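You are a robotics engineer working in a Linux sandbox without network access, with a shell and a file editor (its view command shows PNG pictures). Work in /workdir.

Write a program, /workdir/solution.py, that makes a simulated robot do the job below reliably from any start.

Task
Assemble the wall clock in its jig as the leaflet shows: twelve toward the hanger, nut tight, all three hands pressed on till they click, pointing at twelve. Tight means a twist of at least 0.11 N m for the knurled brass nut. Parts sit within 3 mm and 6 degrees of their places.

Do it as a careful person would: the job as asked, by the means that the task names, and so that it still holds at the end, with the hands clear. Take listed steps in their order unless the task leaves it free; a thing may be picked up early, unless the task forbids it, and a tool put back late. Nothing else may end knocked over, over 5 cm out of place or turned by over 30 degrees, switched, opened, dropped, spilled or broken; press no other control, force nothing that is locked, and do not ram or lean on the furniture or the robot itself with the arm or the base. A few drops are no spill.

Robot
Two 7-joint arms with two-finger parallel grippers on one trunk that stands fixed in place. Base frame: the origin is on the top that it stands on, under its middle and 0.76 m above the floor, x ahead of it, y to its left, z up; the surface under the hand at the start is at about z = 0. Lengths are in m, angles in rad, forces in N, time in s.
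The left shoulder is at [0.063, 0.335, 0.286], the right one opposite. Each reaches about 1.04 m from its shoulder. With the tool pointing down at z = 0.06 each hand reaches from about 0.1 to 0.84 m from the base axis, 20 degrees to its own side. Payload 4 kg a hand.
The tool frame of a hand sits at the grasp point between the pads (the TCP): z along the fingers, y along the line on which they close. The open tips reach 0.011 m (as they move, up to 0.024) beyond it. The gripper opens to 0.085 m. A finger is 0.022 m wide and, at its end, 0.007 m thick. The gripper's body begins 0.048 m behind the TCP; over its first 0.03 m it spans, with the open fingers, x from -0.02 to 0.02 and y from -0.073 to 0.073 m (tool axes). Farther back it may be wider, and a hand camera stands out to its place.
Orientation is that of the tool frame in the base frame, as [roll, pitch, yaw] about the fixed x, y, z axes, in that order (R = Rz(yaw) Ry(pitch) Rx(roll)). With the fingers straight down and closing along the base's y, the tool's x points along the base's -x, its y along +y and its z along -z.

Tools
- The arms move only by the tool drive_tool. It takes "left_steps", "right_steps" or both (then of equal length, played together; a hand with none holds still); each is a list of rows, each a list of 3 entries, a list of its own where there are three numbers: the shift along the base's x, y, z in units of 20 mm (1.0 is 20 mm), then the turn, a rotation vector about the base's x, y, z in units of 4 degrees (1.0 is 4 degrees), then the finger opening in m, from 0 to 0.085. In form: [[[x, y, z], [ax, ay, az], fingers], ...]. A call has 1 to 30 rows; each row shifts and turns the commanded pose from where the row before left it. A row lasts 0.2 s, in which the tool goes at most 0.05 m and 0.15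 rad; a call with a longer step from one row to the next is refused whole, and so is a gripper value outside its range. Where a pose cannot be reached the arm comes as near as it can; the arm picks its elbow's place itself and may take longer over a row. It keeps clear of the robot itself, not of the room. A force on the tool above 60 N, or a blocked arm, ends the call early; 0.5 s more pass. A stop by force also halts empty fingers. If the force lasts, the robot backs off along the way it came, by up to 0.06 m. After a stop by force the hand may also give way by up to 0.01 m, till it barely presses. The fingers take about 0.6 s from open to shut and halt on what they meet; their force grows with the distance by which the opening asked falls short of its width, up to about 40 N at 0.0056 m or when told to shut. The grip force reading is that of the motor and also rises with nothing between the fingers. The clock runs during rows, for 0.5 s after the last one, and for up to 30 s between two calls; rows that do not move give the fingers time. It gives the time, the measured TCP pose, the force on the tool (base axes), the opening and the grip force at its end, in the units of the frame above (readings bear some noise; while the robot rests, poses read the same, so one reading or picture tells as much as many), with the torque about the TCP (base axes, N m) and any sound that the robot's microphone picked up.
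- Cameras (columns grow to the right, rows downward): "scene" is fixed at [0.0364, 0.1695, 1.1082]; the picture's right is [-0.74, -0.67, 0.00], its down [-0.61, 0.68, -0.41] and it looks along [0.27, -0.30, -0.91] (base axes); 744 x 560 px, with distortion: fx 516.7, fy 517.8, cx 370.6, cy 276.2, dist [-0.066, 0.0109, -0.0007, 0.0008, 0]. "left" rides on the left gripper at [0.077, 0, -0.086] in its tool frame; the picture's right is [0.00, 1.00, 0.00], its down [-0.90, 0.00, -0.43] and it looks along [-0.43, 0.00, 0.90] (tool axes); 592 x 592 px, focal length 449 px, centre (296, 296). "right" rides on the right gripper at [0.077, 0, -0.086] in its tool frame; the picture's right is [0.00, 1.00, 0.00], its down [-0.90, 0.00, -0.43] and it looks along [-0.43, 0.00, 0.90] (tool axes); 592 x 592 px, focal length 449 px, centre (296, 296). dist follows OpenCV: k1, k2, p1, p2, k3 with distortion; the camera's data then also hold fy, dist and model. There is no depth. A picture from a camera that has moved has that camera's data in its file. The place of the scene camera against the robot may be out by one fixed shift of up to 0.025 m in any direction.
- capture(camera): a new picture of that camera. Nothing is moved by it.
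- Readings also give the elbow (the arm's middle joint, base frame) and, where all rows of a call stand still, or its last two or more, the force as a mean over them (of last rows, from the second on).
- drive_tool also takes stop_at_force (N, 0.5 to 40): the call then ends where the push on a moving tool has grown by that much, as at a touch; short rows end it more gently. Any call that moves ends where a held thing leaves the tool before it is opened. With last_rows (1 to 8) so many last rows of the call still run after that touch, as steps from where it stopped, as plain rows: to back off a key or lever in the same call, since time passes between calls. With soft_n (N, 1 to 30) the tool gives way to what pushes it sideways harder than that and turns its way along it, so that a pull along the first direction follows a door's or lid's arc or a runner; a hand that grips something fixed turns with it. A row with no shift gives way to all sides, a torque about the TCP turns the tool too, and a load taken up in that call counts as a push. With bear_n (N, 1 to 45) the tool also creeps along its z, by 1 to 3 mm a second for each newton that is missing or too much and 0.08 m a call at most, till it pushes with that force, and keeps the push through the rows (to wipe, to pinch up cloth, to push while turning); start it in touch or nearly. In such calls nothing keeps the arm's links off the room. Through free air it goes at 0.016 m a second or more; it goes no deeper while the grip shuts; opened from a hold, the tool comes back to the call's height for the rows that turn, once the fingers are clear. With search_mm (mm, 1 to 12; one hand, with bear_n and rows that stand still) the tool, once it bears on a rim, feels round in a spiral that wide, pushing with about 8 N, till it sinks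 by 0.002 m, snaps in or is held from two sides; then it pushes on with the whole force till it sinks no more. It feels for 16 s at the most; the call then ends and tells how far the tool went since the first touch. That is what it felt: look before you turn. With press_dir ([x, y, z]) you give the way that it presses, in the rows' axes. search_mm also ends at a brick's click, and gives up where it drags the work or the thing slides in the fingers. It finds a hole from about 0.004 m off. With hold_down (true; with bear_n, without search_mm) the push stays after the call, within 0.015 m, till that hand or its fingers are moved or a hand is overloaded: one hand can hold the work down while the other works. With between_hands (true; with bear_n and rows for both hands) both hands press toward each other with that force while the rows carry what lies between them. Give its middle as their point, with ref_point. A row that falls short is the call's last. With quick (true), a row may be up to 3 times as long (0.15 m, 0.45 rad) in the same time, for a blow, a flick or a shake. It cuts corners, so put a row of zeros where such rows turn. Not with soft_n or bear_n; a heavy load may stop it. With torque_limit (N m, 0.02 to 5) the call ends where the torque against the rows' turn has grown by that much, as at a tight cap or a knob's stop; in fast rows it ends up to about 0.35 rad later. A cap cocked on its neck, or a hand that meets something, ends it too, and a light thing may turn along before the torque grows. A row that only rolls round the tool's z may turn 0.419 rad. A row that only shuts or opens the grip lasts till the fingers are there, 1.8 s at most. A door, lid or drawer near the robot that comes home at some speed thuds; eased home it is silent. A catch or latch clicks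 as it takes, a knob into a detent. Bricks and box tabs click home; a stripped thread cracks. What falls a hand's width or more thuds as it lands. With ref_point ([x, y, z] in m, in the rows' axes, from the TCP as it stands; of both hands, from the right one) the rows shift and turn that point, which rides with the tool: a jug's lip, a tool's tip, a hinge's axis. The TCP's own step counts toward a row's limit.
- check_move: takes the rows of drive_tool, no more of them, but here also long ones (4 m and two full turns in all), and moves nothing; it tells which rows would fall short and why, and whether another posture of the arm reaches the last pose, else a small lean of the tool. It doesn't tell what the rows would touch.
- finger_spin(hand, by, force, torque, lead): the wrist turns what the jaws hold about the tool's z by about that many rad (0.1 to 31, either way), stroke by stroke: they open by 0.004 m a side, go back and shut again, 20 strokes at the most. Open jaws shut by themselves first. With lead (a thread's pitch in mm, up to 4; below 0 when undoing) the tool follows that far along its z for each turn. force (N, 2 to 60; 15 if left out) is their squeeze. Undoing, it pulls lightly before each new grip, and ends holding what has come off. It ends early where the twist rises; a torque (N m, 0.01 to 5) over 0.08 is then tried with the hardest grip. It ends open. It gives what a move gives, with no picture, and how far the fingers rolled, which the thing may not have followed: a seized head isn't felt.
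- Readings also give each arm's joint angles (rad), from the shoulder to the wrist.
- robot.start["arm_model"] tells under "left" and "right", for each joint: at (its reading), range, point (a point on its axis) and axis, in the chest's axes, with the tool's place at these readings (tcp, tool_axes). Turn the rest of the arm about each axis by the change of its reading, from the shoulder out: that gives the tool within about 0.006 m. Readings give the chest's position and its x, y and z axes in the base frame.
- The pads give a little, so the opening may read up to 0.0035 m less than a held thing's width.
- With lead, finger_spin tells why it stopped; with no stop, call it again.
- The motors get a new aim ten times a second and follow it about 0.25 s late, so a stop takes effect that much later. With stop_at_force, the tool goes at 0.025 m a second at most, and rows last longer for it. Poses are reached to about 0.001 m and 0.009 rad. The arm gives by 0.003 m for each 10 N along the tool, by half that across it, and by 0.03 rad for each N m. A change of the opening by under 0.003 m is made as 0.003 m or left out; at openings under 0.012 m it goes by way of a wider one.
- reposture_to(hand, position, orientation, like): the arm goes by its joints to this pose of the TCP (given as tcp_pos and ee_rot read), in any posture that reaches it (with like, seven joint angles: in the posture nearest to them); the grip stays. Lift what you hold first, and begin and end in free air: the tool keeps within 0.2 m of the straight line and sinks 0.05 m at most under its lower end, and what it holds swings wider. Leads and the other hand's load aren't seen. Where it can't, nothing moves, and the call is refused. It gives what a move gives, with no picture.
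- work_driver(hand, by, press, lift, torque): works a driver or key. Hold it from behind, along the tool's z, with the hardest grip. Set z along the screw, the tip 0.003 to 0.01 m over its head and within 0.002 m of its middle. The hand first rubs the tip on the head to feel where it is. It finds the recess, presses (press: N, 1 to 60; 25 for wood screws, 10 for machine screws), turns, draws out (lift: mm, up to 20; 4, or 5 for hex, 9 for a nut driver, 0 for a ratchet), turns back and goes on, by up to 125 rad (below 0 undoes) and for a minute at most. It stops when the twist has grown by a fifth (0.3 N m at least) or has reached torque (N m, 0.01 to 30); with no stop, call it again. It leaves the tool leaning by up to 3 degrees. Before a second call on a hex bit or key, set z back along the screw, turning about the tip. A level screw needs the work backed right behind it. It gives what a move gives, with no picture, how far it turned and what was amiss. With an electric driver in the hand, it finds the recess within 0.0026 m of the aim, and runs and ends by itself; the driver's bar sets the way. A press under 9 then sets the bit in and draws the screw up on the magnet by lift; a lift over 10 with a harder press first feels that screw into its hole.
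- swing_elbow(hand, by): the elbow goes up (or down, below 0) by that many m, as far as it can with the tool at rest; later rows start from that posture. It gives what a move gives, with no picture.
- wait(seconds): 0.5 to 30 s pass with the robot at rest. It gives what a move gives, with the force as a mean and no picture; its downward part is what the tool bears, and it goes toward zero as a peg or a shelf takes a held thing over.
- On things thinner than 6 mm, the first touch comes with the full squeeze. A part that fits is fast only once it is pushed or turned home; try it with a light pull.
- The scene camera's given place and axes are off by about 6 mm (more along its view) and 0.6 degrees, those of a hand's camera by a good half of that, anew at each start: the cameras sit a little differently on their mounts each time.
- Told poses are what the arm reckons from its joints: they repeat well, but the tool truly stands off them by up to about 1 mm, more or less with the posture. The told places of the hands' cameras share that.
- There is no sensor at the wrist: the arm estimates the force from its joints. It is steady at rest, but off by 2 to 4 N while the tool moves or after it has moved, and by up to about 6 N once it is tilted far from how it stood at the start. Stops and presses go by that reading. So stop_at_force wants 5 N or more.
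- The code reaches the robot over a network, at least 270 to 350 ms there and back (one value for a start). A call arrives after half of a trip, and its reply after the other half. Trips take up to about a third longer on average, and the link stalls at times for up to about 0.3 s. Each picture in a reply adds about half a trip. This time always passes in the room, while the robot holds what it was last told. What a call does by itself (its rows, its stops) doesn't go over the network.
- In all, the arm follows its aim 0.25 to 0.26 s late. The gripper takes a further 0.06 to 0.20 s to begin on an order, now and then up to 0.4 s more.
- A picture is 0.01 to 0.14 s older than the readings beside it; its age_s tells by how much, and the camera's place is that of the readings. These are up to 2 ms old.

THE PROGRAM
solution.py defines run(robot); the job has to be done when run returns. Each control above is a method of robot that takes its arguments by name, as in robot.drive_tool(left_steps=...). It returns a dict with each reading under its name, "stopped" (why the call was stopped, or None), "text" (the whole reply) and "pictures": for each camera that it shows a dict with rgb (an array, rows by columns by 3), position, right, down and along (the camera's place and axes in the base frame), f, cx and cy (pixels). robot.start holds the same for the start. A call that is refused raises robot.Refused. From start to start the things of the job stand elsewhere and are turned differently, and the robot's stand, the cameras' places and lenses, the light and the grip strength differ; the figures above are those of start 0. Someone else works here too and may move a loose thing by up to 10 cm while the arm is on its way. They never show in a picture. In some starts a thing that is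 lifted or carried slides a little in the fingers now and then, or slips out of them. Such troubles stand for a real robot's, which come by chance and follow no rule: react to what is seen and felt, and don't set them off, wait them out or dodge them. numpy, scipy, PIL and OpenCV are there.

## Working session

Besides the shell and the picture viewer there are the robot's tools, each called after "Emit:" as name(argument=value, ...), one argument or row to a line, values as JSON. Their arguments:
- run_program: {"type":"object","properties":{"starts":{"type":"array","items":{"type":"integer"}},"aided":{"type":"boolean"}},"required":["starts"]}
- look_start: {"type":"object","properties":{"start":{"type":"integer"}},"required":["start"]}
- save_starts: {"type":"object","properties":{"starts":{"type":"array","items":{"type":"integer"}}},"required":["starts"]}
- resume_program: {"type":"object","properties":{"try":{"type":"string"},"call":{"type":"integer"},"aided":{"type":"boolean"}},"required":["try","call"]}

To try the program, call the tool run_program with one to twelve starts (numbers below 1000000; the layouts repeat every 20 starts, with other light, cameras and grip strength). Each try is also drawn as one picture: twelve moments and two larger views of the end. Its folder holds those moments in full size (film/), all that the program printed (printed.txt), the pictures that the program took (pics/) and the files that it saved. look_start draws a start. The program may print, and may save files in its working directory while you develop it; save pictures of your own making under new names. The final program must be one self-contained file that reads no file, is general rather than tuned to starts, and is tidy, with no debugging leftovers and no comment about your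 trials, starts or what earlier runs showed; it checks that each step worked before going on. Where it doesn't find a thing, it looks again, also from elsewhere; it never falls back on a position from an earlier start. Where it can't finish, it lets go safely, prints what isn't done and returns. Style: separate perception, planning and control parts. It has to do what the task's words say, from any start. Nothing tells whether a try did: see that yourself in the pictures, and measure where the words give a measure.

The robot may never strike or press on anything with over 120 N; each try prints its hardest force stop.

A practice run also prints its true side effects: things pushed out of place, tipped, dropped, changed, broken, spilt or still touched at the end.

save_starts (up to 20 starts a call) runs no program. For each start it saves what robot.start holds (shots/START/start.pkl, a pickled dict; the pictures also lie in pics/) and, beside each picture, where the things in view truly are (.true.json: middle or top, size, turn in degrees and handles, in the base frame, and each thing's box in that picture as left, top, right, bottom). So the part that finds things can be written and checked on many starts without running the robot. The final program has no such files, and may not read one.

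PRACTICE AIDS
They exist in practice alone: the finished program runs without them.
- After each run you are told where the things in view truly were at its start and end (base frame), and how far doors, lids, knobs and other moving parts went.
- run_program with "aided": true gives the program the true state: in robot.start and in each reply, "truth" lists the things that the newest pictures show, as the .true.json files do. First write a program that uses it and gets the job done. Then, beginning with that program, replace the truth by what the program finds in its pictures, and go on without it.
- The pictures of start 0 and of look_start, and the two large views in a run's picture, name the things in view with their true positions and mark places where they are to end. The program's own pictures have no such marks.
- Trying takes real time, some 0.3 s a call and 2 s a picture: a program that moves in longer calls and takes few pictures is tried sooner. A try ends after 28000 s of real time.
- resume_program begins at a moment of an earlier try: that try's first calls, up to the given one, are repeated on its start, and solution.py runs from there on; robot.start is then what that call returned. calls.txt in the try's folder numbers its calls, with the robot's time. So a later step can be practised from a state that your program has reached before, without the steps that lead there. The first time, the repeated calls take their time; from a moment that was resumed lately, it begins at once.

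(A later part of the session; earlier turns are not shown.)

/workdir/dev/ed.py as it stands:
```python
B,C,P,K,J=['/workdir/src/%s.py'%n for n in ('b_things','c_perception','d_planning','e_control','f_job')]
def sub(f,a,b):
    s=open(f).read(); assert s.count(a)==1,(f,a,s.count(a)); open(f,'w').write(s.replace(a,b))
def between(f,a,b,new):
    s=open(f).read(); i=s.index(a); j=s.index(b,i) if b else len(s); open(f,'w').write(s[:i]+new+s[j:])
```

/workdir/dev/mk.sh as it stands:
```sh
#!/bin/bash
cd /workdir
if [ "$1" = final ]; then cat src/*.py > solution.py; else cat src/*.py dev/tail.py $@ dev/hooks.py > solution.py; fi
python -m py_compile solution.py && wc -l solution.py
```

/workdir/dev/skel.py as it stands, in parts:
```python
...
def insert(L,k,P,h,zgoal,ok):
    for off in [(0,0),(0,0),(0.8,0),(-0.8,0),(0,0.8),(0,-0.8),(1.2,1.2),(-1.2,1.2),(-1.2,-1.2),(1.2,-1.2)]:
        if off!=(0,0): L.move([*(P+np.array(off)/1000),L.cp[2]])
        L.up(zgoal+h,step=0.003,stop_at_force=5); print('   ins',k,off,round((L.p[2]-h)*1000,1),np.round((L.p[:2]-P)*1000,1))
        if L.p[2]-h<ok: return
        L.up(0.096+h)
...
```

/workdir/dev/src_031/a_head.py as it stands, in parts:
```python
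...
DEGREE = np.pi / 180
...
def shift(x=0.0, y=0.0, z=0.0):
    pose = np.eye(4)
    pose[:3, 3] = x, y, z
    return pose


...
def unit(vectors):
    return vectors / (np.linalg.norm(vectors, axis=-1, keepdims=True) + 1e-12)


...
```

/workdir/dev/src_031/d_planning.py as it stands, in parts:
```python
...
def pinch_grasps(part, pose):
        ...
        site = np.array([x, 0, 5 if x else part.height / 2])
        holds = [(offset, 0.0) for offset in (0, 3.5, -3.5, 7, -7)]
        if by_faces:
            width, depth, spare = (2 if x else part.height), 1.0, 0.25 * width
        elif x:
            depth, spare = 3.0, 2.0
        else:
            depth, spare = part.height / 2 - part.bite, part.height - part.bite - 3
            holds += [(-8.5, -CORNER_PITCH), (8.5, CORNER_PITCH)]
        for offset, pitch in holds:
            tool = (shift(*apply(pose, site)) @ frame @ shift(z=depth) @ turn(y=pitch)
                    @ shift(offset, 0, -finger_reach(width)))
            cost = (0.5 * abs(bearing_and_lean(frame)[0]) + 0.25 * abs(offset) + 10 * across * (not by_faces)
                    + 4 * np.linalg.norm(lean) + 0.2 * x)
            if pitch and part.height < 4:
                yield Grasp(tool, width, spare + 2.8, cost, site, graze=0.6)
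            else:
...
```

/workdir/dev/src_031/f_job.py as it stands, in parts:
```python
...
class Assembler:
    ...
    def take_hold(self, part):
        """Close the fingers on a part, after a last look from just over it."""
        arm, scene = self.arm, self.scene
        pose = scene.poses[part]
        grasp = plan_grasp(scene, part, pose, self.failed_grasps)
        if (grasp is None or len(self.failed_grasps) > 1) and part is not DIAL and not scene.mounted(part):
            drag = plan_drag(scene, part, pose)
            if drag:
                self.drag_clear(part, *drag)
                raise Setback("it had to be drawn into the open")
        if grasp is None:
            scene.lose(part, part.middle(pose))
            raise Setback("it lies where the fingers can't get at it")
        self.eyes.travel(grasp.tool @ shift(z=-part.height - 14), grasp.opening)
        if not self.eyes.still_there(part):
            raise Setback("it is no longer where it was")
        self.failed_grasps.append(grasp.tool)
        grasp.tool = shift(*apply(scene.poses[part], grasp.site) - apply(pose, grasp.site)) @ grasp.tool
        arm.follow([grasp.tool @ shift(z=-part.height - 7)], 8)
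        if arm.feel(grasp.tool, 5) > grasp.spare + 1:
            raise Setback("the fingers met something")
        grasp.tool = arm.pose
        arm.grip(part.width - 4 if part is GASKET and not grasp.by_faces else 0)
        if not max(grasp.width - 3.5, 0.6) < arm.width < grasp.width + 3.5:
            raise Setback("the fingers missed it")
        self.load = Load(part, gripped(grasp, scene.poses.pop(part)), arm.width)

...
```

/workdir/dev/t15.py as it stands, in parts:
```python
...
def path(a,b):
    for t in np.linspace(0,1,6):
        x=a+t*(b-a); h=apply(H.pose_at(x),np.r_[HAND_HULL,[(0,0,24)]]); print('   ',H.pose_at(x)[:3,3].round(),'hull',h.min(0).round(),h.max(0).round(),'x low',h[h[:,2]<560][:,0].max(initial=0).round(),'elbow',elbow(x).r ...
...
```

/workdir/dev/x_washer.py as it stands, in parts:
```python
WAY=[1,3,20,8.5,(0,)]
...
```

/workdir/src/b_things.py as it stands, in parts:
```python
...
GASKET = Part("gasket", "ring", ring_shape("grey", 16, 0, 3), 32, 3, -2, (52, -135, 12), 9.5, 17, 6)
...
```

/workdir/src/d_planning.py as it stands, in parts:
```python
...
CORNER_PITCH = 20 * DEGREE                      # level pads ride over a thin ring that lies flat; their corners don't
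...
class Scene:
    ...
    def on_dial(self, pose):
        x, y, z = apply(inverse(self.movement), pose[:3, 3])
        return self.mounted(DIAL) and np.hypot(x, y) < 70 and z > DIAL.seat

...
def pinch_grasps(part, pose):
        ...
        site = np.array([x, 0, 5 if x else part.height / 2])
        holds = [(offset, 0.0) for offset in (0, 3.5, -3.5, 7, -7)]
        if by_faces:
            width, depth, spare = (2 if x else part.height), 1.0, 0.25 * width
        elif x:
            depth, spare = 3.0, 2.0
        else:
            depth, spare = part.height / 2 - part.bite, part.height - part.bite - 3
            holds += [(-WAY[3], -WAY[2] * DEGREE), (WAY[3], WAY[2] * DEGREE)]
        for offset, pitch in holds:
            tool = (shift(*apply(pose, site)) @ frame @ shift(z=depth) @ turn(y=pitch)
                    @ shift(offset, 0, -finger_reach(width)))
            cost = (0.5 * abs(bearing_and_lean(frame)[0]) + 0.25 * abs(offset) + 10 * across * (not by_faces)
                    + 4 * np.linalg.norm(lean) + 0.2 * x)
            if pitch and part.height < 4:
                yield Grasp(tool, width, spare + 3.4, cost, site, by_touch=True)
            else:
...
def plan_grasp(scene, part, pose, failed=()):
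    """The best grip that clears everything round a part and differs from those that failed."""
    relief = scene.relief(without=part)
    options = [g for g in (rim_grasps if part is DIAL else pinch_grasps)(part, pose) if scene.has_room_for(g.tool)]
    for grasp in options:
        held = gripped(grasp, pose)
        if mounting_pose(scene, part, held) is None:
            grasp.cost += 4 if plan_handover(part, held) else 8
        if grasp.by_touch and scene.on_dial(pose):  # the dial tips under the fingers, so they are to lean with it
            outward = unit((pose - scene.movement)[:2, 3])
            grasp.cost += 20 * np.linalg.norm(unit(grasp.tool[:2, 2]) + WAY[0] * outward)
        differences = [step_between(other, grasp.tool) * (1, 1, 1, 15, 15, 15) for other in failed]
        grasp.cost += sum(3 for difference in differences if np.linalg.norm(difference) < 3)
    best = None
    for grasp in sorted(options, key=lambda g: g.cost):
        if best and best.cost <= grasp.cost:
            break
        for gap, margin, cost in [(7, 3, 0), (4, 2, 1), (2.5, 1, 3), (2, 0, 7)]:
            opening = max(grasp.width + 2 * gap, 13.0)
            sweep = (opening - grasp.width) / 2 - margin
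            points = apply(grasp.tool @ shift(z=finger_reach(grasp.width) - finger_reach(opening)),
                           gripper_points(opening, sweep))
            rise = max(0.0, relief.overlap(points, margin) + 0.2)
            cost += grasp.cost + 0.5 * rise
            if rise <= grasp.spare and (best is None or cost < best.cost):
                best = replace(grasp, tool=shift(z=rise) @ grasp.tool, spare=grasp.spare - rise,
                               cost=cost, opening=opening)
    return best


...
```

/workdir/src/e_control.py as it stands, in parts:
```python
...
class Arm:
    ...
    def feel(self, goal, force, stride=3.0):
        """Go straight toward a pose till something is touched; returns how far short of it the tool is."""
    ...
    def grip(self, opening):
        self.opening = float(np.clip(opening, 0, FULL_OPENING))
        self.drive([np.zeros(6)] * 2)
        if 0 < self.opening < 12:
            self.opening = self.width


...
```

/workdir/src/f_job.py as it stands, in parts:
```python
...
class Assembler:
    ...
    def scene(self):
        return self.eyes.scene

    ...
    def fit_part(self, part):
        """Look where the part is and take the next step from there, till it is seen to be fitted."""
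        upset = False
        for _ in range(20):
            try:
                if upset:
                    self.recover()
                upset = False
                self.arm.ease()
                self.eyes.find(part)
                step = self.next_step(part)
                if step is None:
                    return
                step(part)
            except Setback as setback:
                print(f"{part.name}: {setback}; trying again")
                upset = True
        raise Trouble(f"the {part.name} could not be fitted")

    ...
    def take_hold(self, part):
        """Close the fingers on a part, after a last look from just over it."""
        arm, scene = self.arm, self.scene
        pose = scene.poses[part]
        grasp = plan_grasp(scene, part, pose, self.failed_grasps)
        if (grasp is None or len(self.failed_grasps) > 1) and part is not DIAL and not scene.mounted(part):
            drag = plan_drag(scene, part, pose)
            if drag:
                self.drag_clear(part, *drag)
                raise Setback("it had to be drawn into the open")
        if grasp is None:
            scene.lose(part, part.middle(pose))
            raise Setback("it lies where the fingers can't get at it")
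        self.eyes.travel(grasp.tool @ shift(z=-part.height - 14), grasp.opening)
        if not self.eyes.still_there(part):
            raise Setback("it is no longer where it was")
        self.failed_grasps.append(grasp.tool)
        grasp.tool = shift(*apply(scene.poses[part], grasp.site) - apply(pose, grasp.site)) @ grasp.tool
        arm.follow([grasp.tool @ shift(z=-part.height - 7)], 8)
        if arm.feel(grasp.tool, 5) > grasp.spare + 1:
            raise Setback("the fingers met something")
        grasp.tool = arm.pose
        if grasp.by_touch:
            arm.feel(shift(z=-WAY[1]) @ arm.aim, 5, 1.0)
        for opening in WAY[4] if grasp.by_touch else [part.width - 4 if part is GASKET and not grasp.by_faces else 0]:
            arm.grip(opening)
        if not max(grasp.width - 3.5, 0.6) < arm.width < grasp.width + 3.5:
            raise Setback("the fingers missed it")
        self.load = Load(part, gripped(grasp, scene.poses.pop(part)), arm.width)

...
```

Emit:
run_program(
  starts=[600,601,603,605,606],
  aided=true,
)

```text
start 600: the program ran to its end; ended at 726 s after 418 calls; force stops 0; side effects: ck washer is still touched; picture: runs/034_start600/film.png
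truly, at the start (base frame, m): rubber gasket middle [0.357, -0.055, 0.054], turned -90.0 degrees; berry clock dial middle [0.305, 0.28, 0.057], turned -55.0 degrees; steel washer middle [0.357, -0.12, 0.053], turned -90.0 degrees; knurled brass nut middle [0.357, -0.182, 0.054], turned -90.0 degrees; hour hand middle [0.26, -0.055, 0.057], turned -90.0 degrees; minute hand middle [0.271, -0.119, 0.057], turned -90.0 degrees; second hand middle [0.271, -0.182, 0.058], turned -90.0 degrees; drying box knob middle [0.494, -0.304, 0.08], turned to -35.0 degrees (shut -35.0, open 35.0); drying box plug middle [0.42, -0.498, 0.16], turned 180.0 degrees; leaflet middle [0.63, -0.165, 0.373], turned -90.0 degrees; drying box door middle [0.501, -0.126, 0.127], turned to 0.0 degrees (shut 0.0, open 110.0); drying box cord middle [0.471, -0.44, 0.031]; clock movement middle [0.318, 0.08, 0.066], turned -90.0 degrees; clock work board middle [0.305, 0.08, 0.03], turned -90.0 degrees; press screw middle [0.72, 0.269, 0.203], turned to 0.0 degrees (shut 0.0, open 1620.0)
truly, at the end (base frame, m): berry clock dial middle [0.305, 0.08, 0.069], turned -91.0 degrees; steel washer middle [0.287, 0.047, 0.063], turned -107.0 degrees; knurled brass nut middle [0.357, -0.182, 0.054], turned -90.0 degrees; minute hand middle [0.271, -0.119, 0.057], turned -90.0 degrees; second hand middle [0.271, -0.182, 0.058], turned -90.0 degrees; clock movement middle [0.318, 0.08, 0.066], turned -90.0 degrees; clock work board middle [0.305, 0.08, 0.03], turned -90.0 degrees; drying box door middle [0.501, -0.126, 0.127], turned to 0.0 degrees (shut 0.0, open 110.0); leaflet middle [0.63, -0.165, 0.373], turned -90.0 degrees; drying box knob middle [0.494, -0.304, 0.08], turned to -35.0 degrees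 (shut -35.0, open 35.0); mixing cup middle [0.432, 0.458, 0.035], turned -90.0 degrees
truly, parts that move: drying box knob turns from -35 (shut) to 35 (open) degrees: -35 at the start, -35 to -35 on the way, -35 at the end; drying box door turns from 0 (shut) to 110 (open) degrees: 0 at the start, 0 to 0 on the way, 0 at the end; press screw turns from 0 (shut) to 1620 (open) degrees: 0 at the start, 0 to 0 on the way, 0 at the end; press plate slides from 0 (shut) to 14 (open) mm: -0 at the start, -0 to -0 on the way, -0 at the end; kitchen scale tare button slides from 0 (shut) to 2 (open) mm: -0 at the start, -0 to -0 on the way, -0 at the end
Traceback (most recent call last):
  File "solution.py", line 1943, in _lab
    s.take_hold(part); s.lift(); s.review_hold(); _say(tag,'GOT',_show(s.load.held))
    ~~~~~~~~~~~^^^^^^
  File "solution.py", line 1649, in take_hold
    raise Setback("the fingers missed it")
<run_path>.Setback: the fingers missed it

During handling of the above exception, another exception occurred:

Traceback (most recent call last):
  File "solution.py", line 1961, in run
    try: _run(_Spy(robot))
         ~~~~^^^^^^^^^^^^^
  File "solution.py", line 1869, in run
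    assembler.assemble()
    ~~~~~~~~~~~~~~~~~~^^
  File "solution.py", line 1944, in _lab
    except Setback as e: _say(tag,'FAIL',e); s.recover()
                                             ~~~~~~~~~^^
  File "solution.py", line 1775, in recover
    arm.grip(max(arm.width + 6, arm.opening))
    ~~~~~~~~^^^^^^^^^^^^^^^^^^^^^^^^^^^^^^^^^
  File "solution.py", line 1171, in grip
    self.drive([np.zeros(6)] * 2)
    ~~~~~~~~~~^^^^^^^^^^^^^^^^^^^
  File "solution.py", line 1132, in drive
    self.reply = self.robot.drive_tool(**{self.side + "_steps": rows}, **options)
                 ~~~~~~~~~~~~~~~~~~~~~^^^^^^^^^^^^^^^^^^^^^^^^^^^^^^^^^^^^^^^^^^^
  File "solution.py", line 1894, in f
    if _CTX['clock']>_LIMIT[0] or time.process_time()>_LIMIT[1]: raise RuntimeError('out of time')
                                                                 ^^^^^^^^^^^^^^^^^^^^^^^^^^^^^^^^^
RuntimeError: out of time

start 601: the program ran to its end; ended at 725 s after 398 calls; force stops 0; side effects: none; picture: runs/034_start601/film.png
truly, at the start (base frame, m): rubber gasket middle [0.357, -0.005, 0.054], turned -90.0 degrees; berry clock dial middle [0.305, 0.33, 0.057], turned -55.0 degrees; steel washer middle [0.357, -0.07, 0.053], turned -90.0 degrees; knurled brass nut middle [0.357, -0.132, 0.054], turned -90.0 degrees; hour hand middle [0.26, -0.005, 0.057], turned -90.0 degrees; minute hand middle [0.271, -0.069, 0.057], turned -90.0 degrees; second hand middle [0.271, -0.132, 0.058], turned -90.0 degrees; leaflet middle [0.63, -0.115, 0.373], turned -90.0 degrees; drying box door middle [0.501, -0.076, 0.127], turned to 0.0 degrees (shut 0.0, open 110.0); drying box knob middle [0.494, -0.254, 0.08], turned to -35.0 degrees (shut -35.0, open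 35.0); clock movement middle [0.318, 0.13, 0.066], turned -90.0 degrees; clock work board middle [0.305, 0.13, 0.03], turned -90.0 degrees; press screw middle [0.72, 0.319, 0.203], turned to 0.0 degrees (shut 0.0, open 1620.0); drying box cord middle [0.471, -0.39, 0.031]; press ram middle [0.72, 0.3, 0.101], slid to 0.0 (shut 0.0, open 0.036); press plate middle [0.72, 0.3, 0.069], slid to -0.0 (shut 0.0, open 0.014)
truly, at the end (base frame, m): berry clock dial middle [0.306, 0.131, 0.067], turned -82.0 degrees; steel washer middle [0.294, 0.097, 0.066], turned -96.0 degrees; knurled brass nut middle [0.357, -0.132, 0.054], turned -90.0 degrees; hour hand middle [0.261, -0.005, 0.057], turned -90.0 degrees; minute hand middle [0.271, -0.069, 0.057], turned -90.0 degrees; second hand middle [0.271, -0.132, 0.058], turned -90.0 degrees; clock movement middle [0.319, 0.13, 0.066], turned -90.0 degrees; clock work board middle [0.305, 0.13, 0.03], turned -90.0 degrees; drying box door middle [0.501, -0.076, 0.127], turned to 0.0 degrees (shut 0.0, open 110.0); leaflet middle [0.63, -0.115, 0.373], turned -90.0 degrees; drying box knob middle [0.494, -0.254, 0.08], turned to -35.0 degrees (shut -35.0, open 35.0); mixing cup middle [0.432, 0.508, 0.035], turned -90.0 degrees
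truly, parts that move: drying box door turns from 0 (shut) to 110 (open) degrees: 0 at the start, 0 to 0 on the way, 0 at the end; drying box knob turns from -35 (shut) to 35 (open) degrees: -35 at the start, -35 to -35 on the way, -35 at the end; press screw turns from 0 (shut) to 1620 (open) degrees: 0 at the start, 0 to 0 on the way, 0 at the end; press ram slides from 0 (shut) to 36 (open) mm: 0 at the start, 0 to 0 on the way, 0 at the end; press plate slides from 0 (shut) to 14 (open) mm: -0 at the start, -0 to -0 on the way, -0 at the end
Traceback (most recent call last):
  File "solution.py", line 1961, in run
    try: _run(_Spy(robot))
         ~~~~^^^^^^^^^^^^^
  File "solution.py", line 1869, in run
    assembler.assemble()
    ~~~~~~~~~~~~~~~~~~^^
  File "solution.py", line 1943, in _lab
    s.take_hold(part); s.lift(); s.review_hold(); _say(tag,'GOT',_show(s.load.held))
    ~~~~~~~~~~~^^^^^^
  File "solution.py", line 1636, in take_hold
    if not self.eyes.still_there(part):
           ~~~~~~~~~~~~~~~~~~~~~^^^^^^
  File "solution.py", line 1510, in still_there
    pose, view = scene.poses[part], self.look()
                                    ~~~~~~~~~^^
  File "solution.py", line 1296, in look
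    return self.arm.photograph(self.camera, self.scene and self.scene.poses.get(DIAL))
           ~~~~~~~~~~~~~~~~~~~^^^^^^^^^^^^^^^^^^^^^^^^^^^^^^^^^^^^^^^^^^^^^^^^^^^^^^^^
  File "solution.py", line 1203, in photograph
    picture = self.robot.capture(camera="left")["pictures"]["left"]
              ~~~~~~~~~~~~~~~~~~^^^^^^^^^^^^^^^
  File "solution.py", line 1894, in f
    if _CTX['clock']>_LIMIT[0] or time.process_time()>_LIMIT[1]: raise RuntimeError('out of time')
                                                                 ^^^^^^^^^^^^^^^^^^^^^^^^^^^^^^^^^
RuntimeError: out of time

start 603: the program ran to its end; ended at 721 s after 413 calls; force stops 0; side effects: none; picture: runs/034_start603/film.png
truly, at the start (base frame, m): rubber gasket middle [0.307, -0.055, 0.054], turned -90.0 degrees; berry clock dial middle [0.255, 0.28, 0.057], turned -55.0 degrees; steel washer middle [0.307, -0.12, 0.053], turned -90.0 degrees; knurled brass nut middle [0.307, -0.182, 0.054], turned -90.0 degrees; hour hand middle [0.21, -0.055, 0.057], turned -90.0 degrees; minute hand middle [0.221, -0.119, 0.057], turned -90.0 degrees; second hand middle [0.221, -0.182, 0.058], turned -90.0 degrees; drying box plug middle [0.37, -0.498, 0.16], turned 180.0 degrees; drying box knob middle [0.444, -0.304, 0.08], turned to -35.0 degrees (shut -35.0, open 35.0); leaflet middle [0.58, -0.165, 0.373], turned -90.0 degrees; drying box door middle [0.451, -0.126, 0.127], turned to 0.0 degrees (shut 0.0, open 110.0); drying box cord middle [0.421, -0.44, 0.031]; press screw middle [0.67, 0.269, 0.203], turned to 0.0 degrees (shut 0.0, open 1620.0); clock movement middle [0.268, 0.08, 0.066], turned -90.0 degrees; press ram middle [0.67, 0.25, 0.101], slid to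 0.0 (shut 0.0, open 0.036); clock work board middle [0.255, 0.08, 0.03], turned -90.0 degrees
truly, at the end (base frame, m): berry clock dial middle [0.255, 0.081, 0.067], turned -78.0 degrees; steel washer middle [0.253, 0.042, 0.066], turned -76.0 degrees; knurled brass nut middle [0.307, -0.182, 0.054], turned -90.0 degrees; hour hand middle [0.211, -0.055, 0.057], turned -90.0 degrees; minute hand middle [0.221, -0.119, 0.057], turned -90.0 degrees; second hand middle [0.221, -0.182, 0.058], turned -90.0 degrees; clock movement middle [0.268, 0.08, 0.066], turned -90.0 degrees; clock work board middle [0.255, 0.08, 0.03], turned -90.0 degrees; drying box door middle [0.451, -0.126, 0.127], turned to 0.0 degrees (shut 0.0, open 110.0); leaflet middle [0.58, -0.165, 0.373], turned -90.0 degrees; mixing cup middle [0.382, 0.458, 0.035], turned -90.0 degrees; drying box knob middle [0.444, -0.304, 0.08], turned to -35.0 degrees (shut -35.0, open 35.0)
truly, parts that move: drying box knob turns from -35 (shut) to 35 (open) degrees: -35 at the start, -35 to -35 on the way, -35 at the end; drying box door turns from 0 (shut) to 110 (open) degrees: 0 at the start, 0 to 0 on the way, 0 at the end; press screw turns from 0 (shut) to 1620 (open) degrees: 0 at the start, 0 to 0 on the way, 0 at the end; press ram slides from 0 (shut) to 36 (open) mm: 0 at the start, 0 to 0 on the way, 0 at the end; press plate slides from 0 (shut) to 14 (open) mm: -0 at the start, -0 to -0 on the way, -0 at the end; kitchen scale tare button slides from 0 (shut) to 2 (open) mm: -0 at the start, -0 to -0 on the way, -0 at the end
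Traceback (most recent call last):
  File "solution.py", line 1961, in run
    try: _run(_Spy(robot))
         ~~~~^^^^^^^^^^^^^
  File "solution.py", line 1869, in run
    assembler.assemble()
    ~~~~~~~~~~~~~~~~~~^^
  File "solution.py", line 1940, in _lab
    s.arm.ease(); s.failed_grasps.clear(); s.scene.poses.pop(part,None); s.eyes.look_at(apply(s.scene.movement,(0,-40,25)),170,90)
                                                                         ~~~~~~~~~~~~~~^^^^^^^^^^^^^^^^^^^^^^^^^^^^^^^^^^^^^^^^^^^
  File "solution.py", line 1312, in look_at
    return self.look()
           ~~~~~~~~~^^
  File "solution.py", line 1296, in look
    return self.arm.photograph(self.camera, self.scene and self.scene.poses.get(DIAL))
           ~~~~~~~~~~~~~~~~~~~^^^^^^^^^^^^^^^^^^^^^^^^^^^^^^^^^^^^^^^^^^^^^^^^^^^^^^^^
  File "solution.py", line 1203, in photograph
    picture = self.robot.capture(camera="left")["pictures"]["left"]
              ~~~~~~~~~~~~~~~~~~^^^^^^^^^^^^^^^
  File "solution.py", line 1894, in f
    if _CTX['clock']>_LIMIT[0] or time.process_time()>_LIMIT[1]: raise RuntimeError('out of time')
                                                                 ^^^^^^^^^^^^^^^^^^^^^^^^^^^^^^^^^
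RuntimeError: out of time

start 605: the program ran to its end; ended at 721 s after 421 calls; force stops 0; side effects: ck dial is still touched; picture: runs/034_start605/film.png
truly, at the start (base frame, m): rubber gasket middle [0.357, -0.005, 0.054], turned -90.0 degrees; berry clock dial middle [0.305, 0.33, 0.057], turned -55.0 degrees; steel washer middle [0.357, -0.07, 0.053], turned -90.0 degrees; knurled brass nut middle [0.357, -0.132, 0.054], turned -90.0 degrees; hour hand middle [0.26, -0.005, 0.057], turned -90.0 degrees; minute hand middle [0.271, -0.069, 0.057], turned -90.0 degrees; second hand middle [0.271, -0.132, 0.058], turned -90.0 degrees; drying box door middle [0.501, -0.076, 0.127], turned to 0.0 degrees (shut 0.0, open 110.0); drying box knob middle [0.494, -0.254, 0.08], turned to -35.0 degrees (shut -35.0, open 35.0); leaflet middle [0.63, -0.115, 0.373], turned -90.0 degrees; drying box plug middle [0.42, -0.448, 0.16], turned 180.0 degrees; clock movement middle [0.318, 0.13, 0.066], turned -90.0 degrees; clock work board middle [0.305, 0.13, 0.03], turned -90.0 degrees; drying box cord middle [0.471, -0.39, 0.031]; press screw middle [0.72, 0.319, 0.203], turned to 0.0 degrees (shut 0.0, open 1620.0); press ram middle [0.72, 0.3, 0.101], slid to 0.0 (shut 0.0, open 0.036)
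truly, at the end (base frame, m): berry clock dial middle [0.306, 0.131, 0.067], turned -94.0 degrees; steel washer middle [0.302, 0.097, 0.065], turned -81.0 degrees; knurled brass nut middle [0.357, -0.132, 0.054], turned -90.0 degrees; minute hand middle [0.271, -0.069, 0.057], turned -90.0 degrees; second hand middle [0.271, -0.132, 0.058], turned -90.0 degrees; clock movement middle [0.318, 0.13, 0.066], turned -90.0 degrees; clock work board middle [0.305, 0.13, 0.03], turned -90.0 degrees; drying box door middle [0.501, -0.076, 0.127], turned to 0.0 degrees (shut 0.0, open 110.0); leaflet middle [0.63, -0.115, 0.373], turned -90.0 degrees; drying box knob middle [0.494, -0.254, 0.08], turned to -35.0 degrees (shut -35.0, open 35.0); mixing cup middle [0.432, 0.508, 0.035], turned -90.0 degrees
truly, parts that move: drying box door turns from 0 (shut) to 110 (open) degrees: 0 at the start, 0 to 0 on the way, 0 at the end; drying box knob turns from -35 (shut) to 35 (open) degrees: -35 at the start, -35 to -35 on the way, -35 at the end; press screw turns from 0 (shut) to 1620 (open) degrees: 0 at the start, 0 to 0 on the way, 0 at the end; press ram slides from 0 (shut) to 36 (open) mm: 0 at the start, 0 to 0 on the way, 0 at the end; press plate slides from 0 (shut) to 14 (open) mm: -0 at the start, -0 to -0 on the way, -0 at the end
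Traceback (most recent call last):
  File "solution.py", line 1961, in run
    try: _run(_Spy(robot))
         ~~~~^^^^^^^^^^^^^
  File "solution.py", line 1869, in run
    assembler.assemble()
    ~~~~~~~~~~~~~~~~~~^^
  File "solution.py", line 1943, in _lab
    s.take_hold(part); s.lift(); s.review_hold(); _say(tag,'GOT',_show(s.load.held))
    ~~~~~~~~~~~^^^^^^
  File "solution.py", line 1647, in take_hold
    arm.grip(opening)
    ~~~~~~~~^^^^^^^^^
  File "solution.py", line 1171, in grip
    self.drive([np.zeros(6)] * 2)
    ~~~~~~~~~~^^^^^^^^^^^^^^^^^^^
  File "solution.py", line 1132, in drive
    self.reply = self.robot.drive_tool(**{self.side + "_steps": rows}, **options)
                 ~~~~~~~~~~~~~~~~~~~~~^^^^^^^^^^^^^^^^^^^^^^^^^^^^^^^^^^^^^^^^^^^
  File "solution.py", line 1894, in f
    if _CTX['clock']>_LIMIT[0] or time.process_time()>_LIMIT[1]: raise RuntimeError('out of time')
                                                                 ^^^^^^^^^^^^^^^^^^^^^^^^^^^^^^^^^
RuntimeError: out of time

start 606: the program ran to its end; ended at 720 s after 408 calls; force stops 0; side effects: none; picture: runs/034_start606/film.png
truly, at the start (base frame, m): rubber gasket middle [0.307, -0.005, 0.054], turned -90.0 degrees; berry clock dial middle [0.255, 0.33, 0.057], turned -55.0 degrees; steel washer middle [0.307, -0.07, 0.053], turned -90.0 degrees; knurled brass nut middle [0.307, -0.132, 0.054], turned -90.0 degrees; hour hand middle [0.211, -0.005, 0.057], turned -90.0 degrees; minute hand middle [0.221, -0.069, 0.057], turned -90.0 degrees; second hand middle [0.222, -0.132, 0.058], turned -90.0 degrees; leaflet middle [0.58, -0.115, 0.373], turned -90.0 degrees; drying box door middle [0.451, -0.076, 0.127], turned to 0.0 degrees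 (shut 0.0, open 110.0); drying box knob middle [0.444, -0.254, 0.08], turned to -35.0 degrees (shut -35.0, open 35.0); drying box plug middle [0.37, -0.448, 0.16], turned -180.0 degrees; press screw middle [0.67, 0.32, 0.203], turned to 0.0 degrees (shut 0.0, open 1620.0); clock movement middle [0.268, 0.13, 0.066], turned -90.0 degrees; clock work board middle [0.255, 0.13, 0.03], turned -90.0 degrees; press ram middle [0.67, 0.3, 0.101], slid to 0.0 (shut 0.0, open 0.036); drying box cord middle [0.422, -0.39, 0.031]
truly, at the end (base frame, m): berry clock dial middle [0.255, 0.131, 0.067], turned -85.0 degrees; steel washer middle [0.243, 0.097, 0.066], turned -97.0 degrees; knurled brass nut middle [0.307, -0.132, 0.054], turned -90.0 degrees; hour hand middle [0.211, -0.005, 0.057], turned -90.0 degrees; minute hand middle [0.221, -0.069, 0.057], turned -90.0 degrees; second hand middle [0.222, -0.132, 0.058], turned -90.0 degrees; clock movement middle [0.269, 0.13, 0.066], turned -90.0 degrees; clock work board middle [0.255, 0.13, 0.03], turned -90.0 degrees; drying box door middle [0.451, -0.076, 0.127], turned to 0.0 degrees (shut 0.0, open 110.0); leaflet middle [0.58, -0.115, 0.373], turned -90.0 degrees; drying box knob middle [0.444, -0.254, 0.08], turned to -35.0 degrees (shut -35.0, open 35.0); mixing cup middle [0.382, 0.508, 0.035], turned -90.0 degrees
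truly, parts that move: drying box door turns from 0 (shut) to 110 (open) degrees: 0 at the start, 0 to 0 on the way, 0 at the end; drying box knob turns from -35 (shut) to 35 (open) degrees: -35 at the start, -35 to -35 on the way, -35 at the end; press screw turns from 0 (shut) to 1620 (open) degrees: 0 at the start, 0 to 0 on the way, 0 at the end; press ram slides from 0 (shut) to 36 (open) mm: 0 at the start, 0 to 0 on the way, 0 at the end; press plate slides from 0 (shut) to 14 (open) mm: -0 at the start, -0 to -0 on the way, -0 at the end; kitchen scale tare button slides from 0 (shut) to 2 (open) mm: -0 at the start, -0 to -0 on the way, -0 at the end
Traceback (most recent call last):
  File "solution.py", line 1961, in run
    try: _run(_Spy(robot))
         ~~~~^^^^^^^^^^^^^
  File "solution.py", line 1869, in run
    assembler.assemble()
    ~~~~~~~~~~~~~~~~~~^^
  File "solution.py", line 1940, in _lab
    s.arm.ease(); s.failed_grasps.clear(); s.scene.poses.pop(part,None); s.eyes.look_at(apply(s.scene.movement,(0,-40,25)),170,90)
                                                                         ~~~~~~~~~~~~~~^^^^^^^^^^^^^^^^^^^^^^^^^^^^^^^^^^^^^^^^^^^
  File "solution.py", line 1311, in look_at
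    self.travel(drawn_within_reach(shift(z=max(rise, 0)) @ goal), FULL_OPENING)
    ~~~~~~~~~~~^^^^^^^^^^^^^^^^^^^^^^^^^^^^^^^^^^^^^^^^^^^^^^^^^^^^^^^^^^^^^^^^
  File "solution.py", line 1303, in travel
    self.arm.follow(route[:1], 30)
    ~~~~~~~~~~~~~~~^^^^^^^^^^^^^^^
  File "solution.py", line 1152, in follow
    stopped = self.drive(steps)
  File "solution.py", line 1132, in drive
    self.reply = self.robot.drive_tool(**{self.side + "_steps": rows}, **options)
                 ~~~~~~~~~~~~~~~~~~~~~^^^^^^^^^^^^^^^^^^^^^^^^^^^^^^^^^^^^^^^^^^^
  File "solution.py", line 1894, in f
    if _CTX['clock']>_LIMIT[0] or time.process_time()>_LIMIT[1]: raise RuntimeError('out of time')
                                                                 ^^^^^^^^^^^^^^^^^^^^^^^^^^^^^^^^^
RuntimeError: out of time
```

```bash
cd /workdir; grep -h RES runs/034*/dbg.txt | sed 's/^[^]]*]//; s/RES//; s/ r [0-9]*//; s/GOT.*/GOT/; s/the fingers//' | sort | uniq -c | cut -c1-80
```

```text
     13   pitch 0 off 0.0 close 1 FAIL  missed it
      1   pitch 0 off 0.0 close 1 GOT
      4   pitch 0 off 0.0 close 4 FAIL  missed it
     11   pitch 10 off 8.5 close 1 FAIL  missed it
      7   pitch 10 off 8.5 close 4 FAIL  missed it
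      2   pitch 10 off 8.5 close 4 GOT
     11   pitch 20 off 10.0 close 1 FAIL  missed it
      5   pitch 20 off 10.0 close 1 GOT
      8   pitch 20 off 10.0 close 4 FAIL  missed it
      4   pitch 20 off 10.0 close 4 GOT
      5   pitch 20 off 8.5 close 1 FAIL  missed it
      3   pitch 20 off 8.5 close 1 GOT
      7   pitch 20 off 8.5 close 4 FAIL  missed it
      5   pitch 20 off 8.5 close 4 GOT
      6   pitch 32 off 9.5 close 1 FAIL  missed it
      9   pitch 32 off 9.5 close 4 FAIL  missed it
      2   pitch 32 off 9.5 close 4 GOT
```

```bash
cd /workdir; python - <<'E'
import sys; sys.path.insert(0,'dev')
from ed import *
sub(P,'holds += [(-WAY[3], -WAY[2] * DEGREE), (WAY[3], WAY[2] * DEGREE)]','holds += [(-8.5, -CORNER_PITCH), (8.5, CORNER_PITCH)]')
sub(J,'''        for opening in WAY[4] if grasp.by_touch else [part.width - 4 if part is GASKET and not grasp.by_faces else 0]:
            arm.grip(opening)
''','''        arm.grip(part.width - 4 if part is GASKET and not grasp.by_faces else 0)
''')
sub(J,'arm.feel(shift(z=-WAY[1]) @ arm.aim, 5, 1.0)','arm.feel(shift(z=-3) @ arm.aim, 5, 1.0)')
sub(P,'''        if grasp.by_touch and scene.on_dial(pose):  # the dial tips under the fingers, so they are to lean with it
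            outward = unit((pose - scene.movement)[:2, 3])
            grasp.cost += 20 * np.linalg.norm(unit(grasp.tool[:2, 2]) + WAY[0] * outward)
''','''        if grasp.by_touch and scene.on_dial(pose):  # the dial tips: both fingers are to be as far from its middle
            grasp.cost += 20 * abs(grasp.tool[:2, 1] @ unit((pose - scene.movement)[:2, 3]))
''')
sub(J,'for _ in range(20):','for _ in range(30):')
E
grep -n WAY src/*.py; dev/mk.sh
```

```text
1932 solution.py
```

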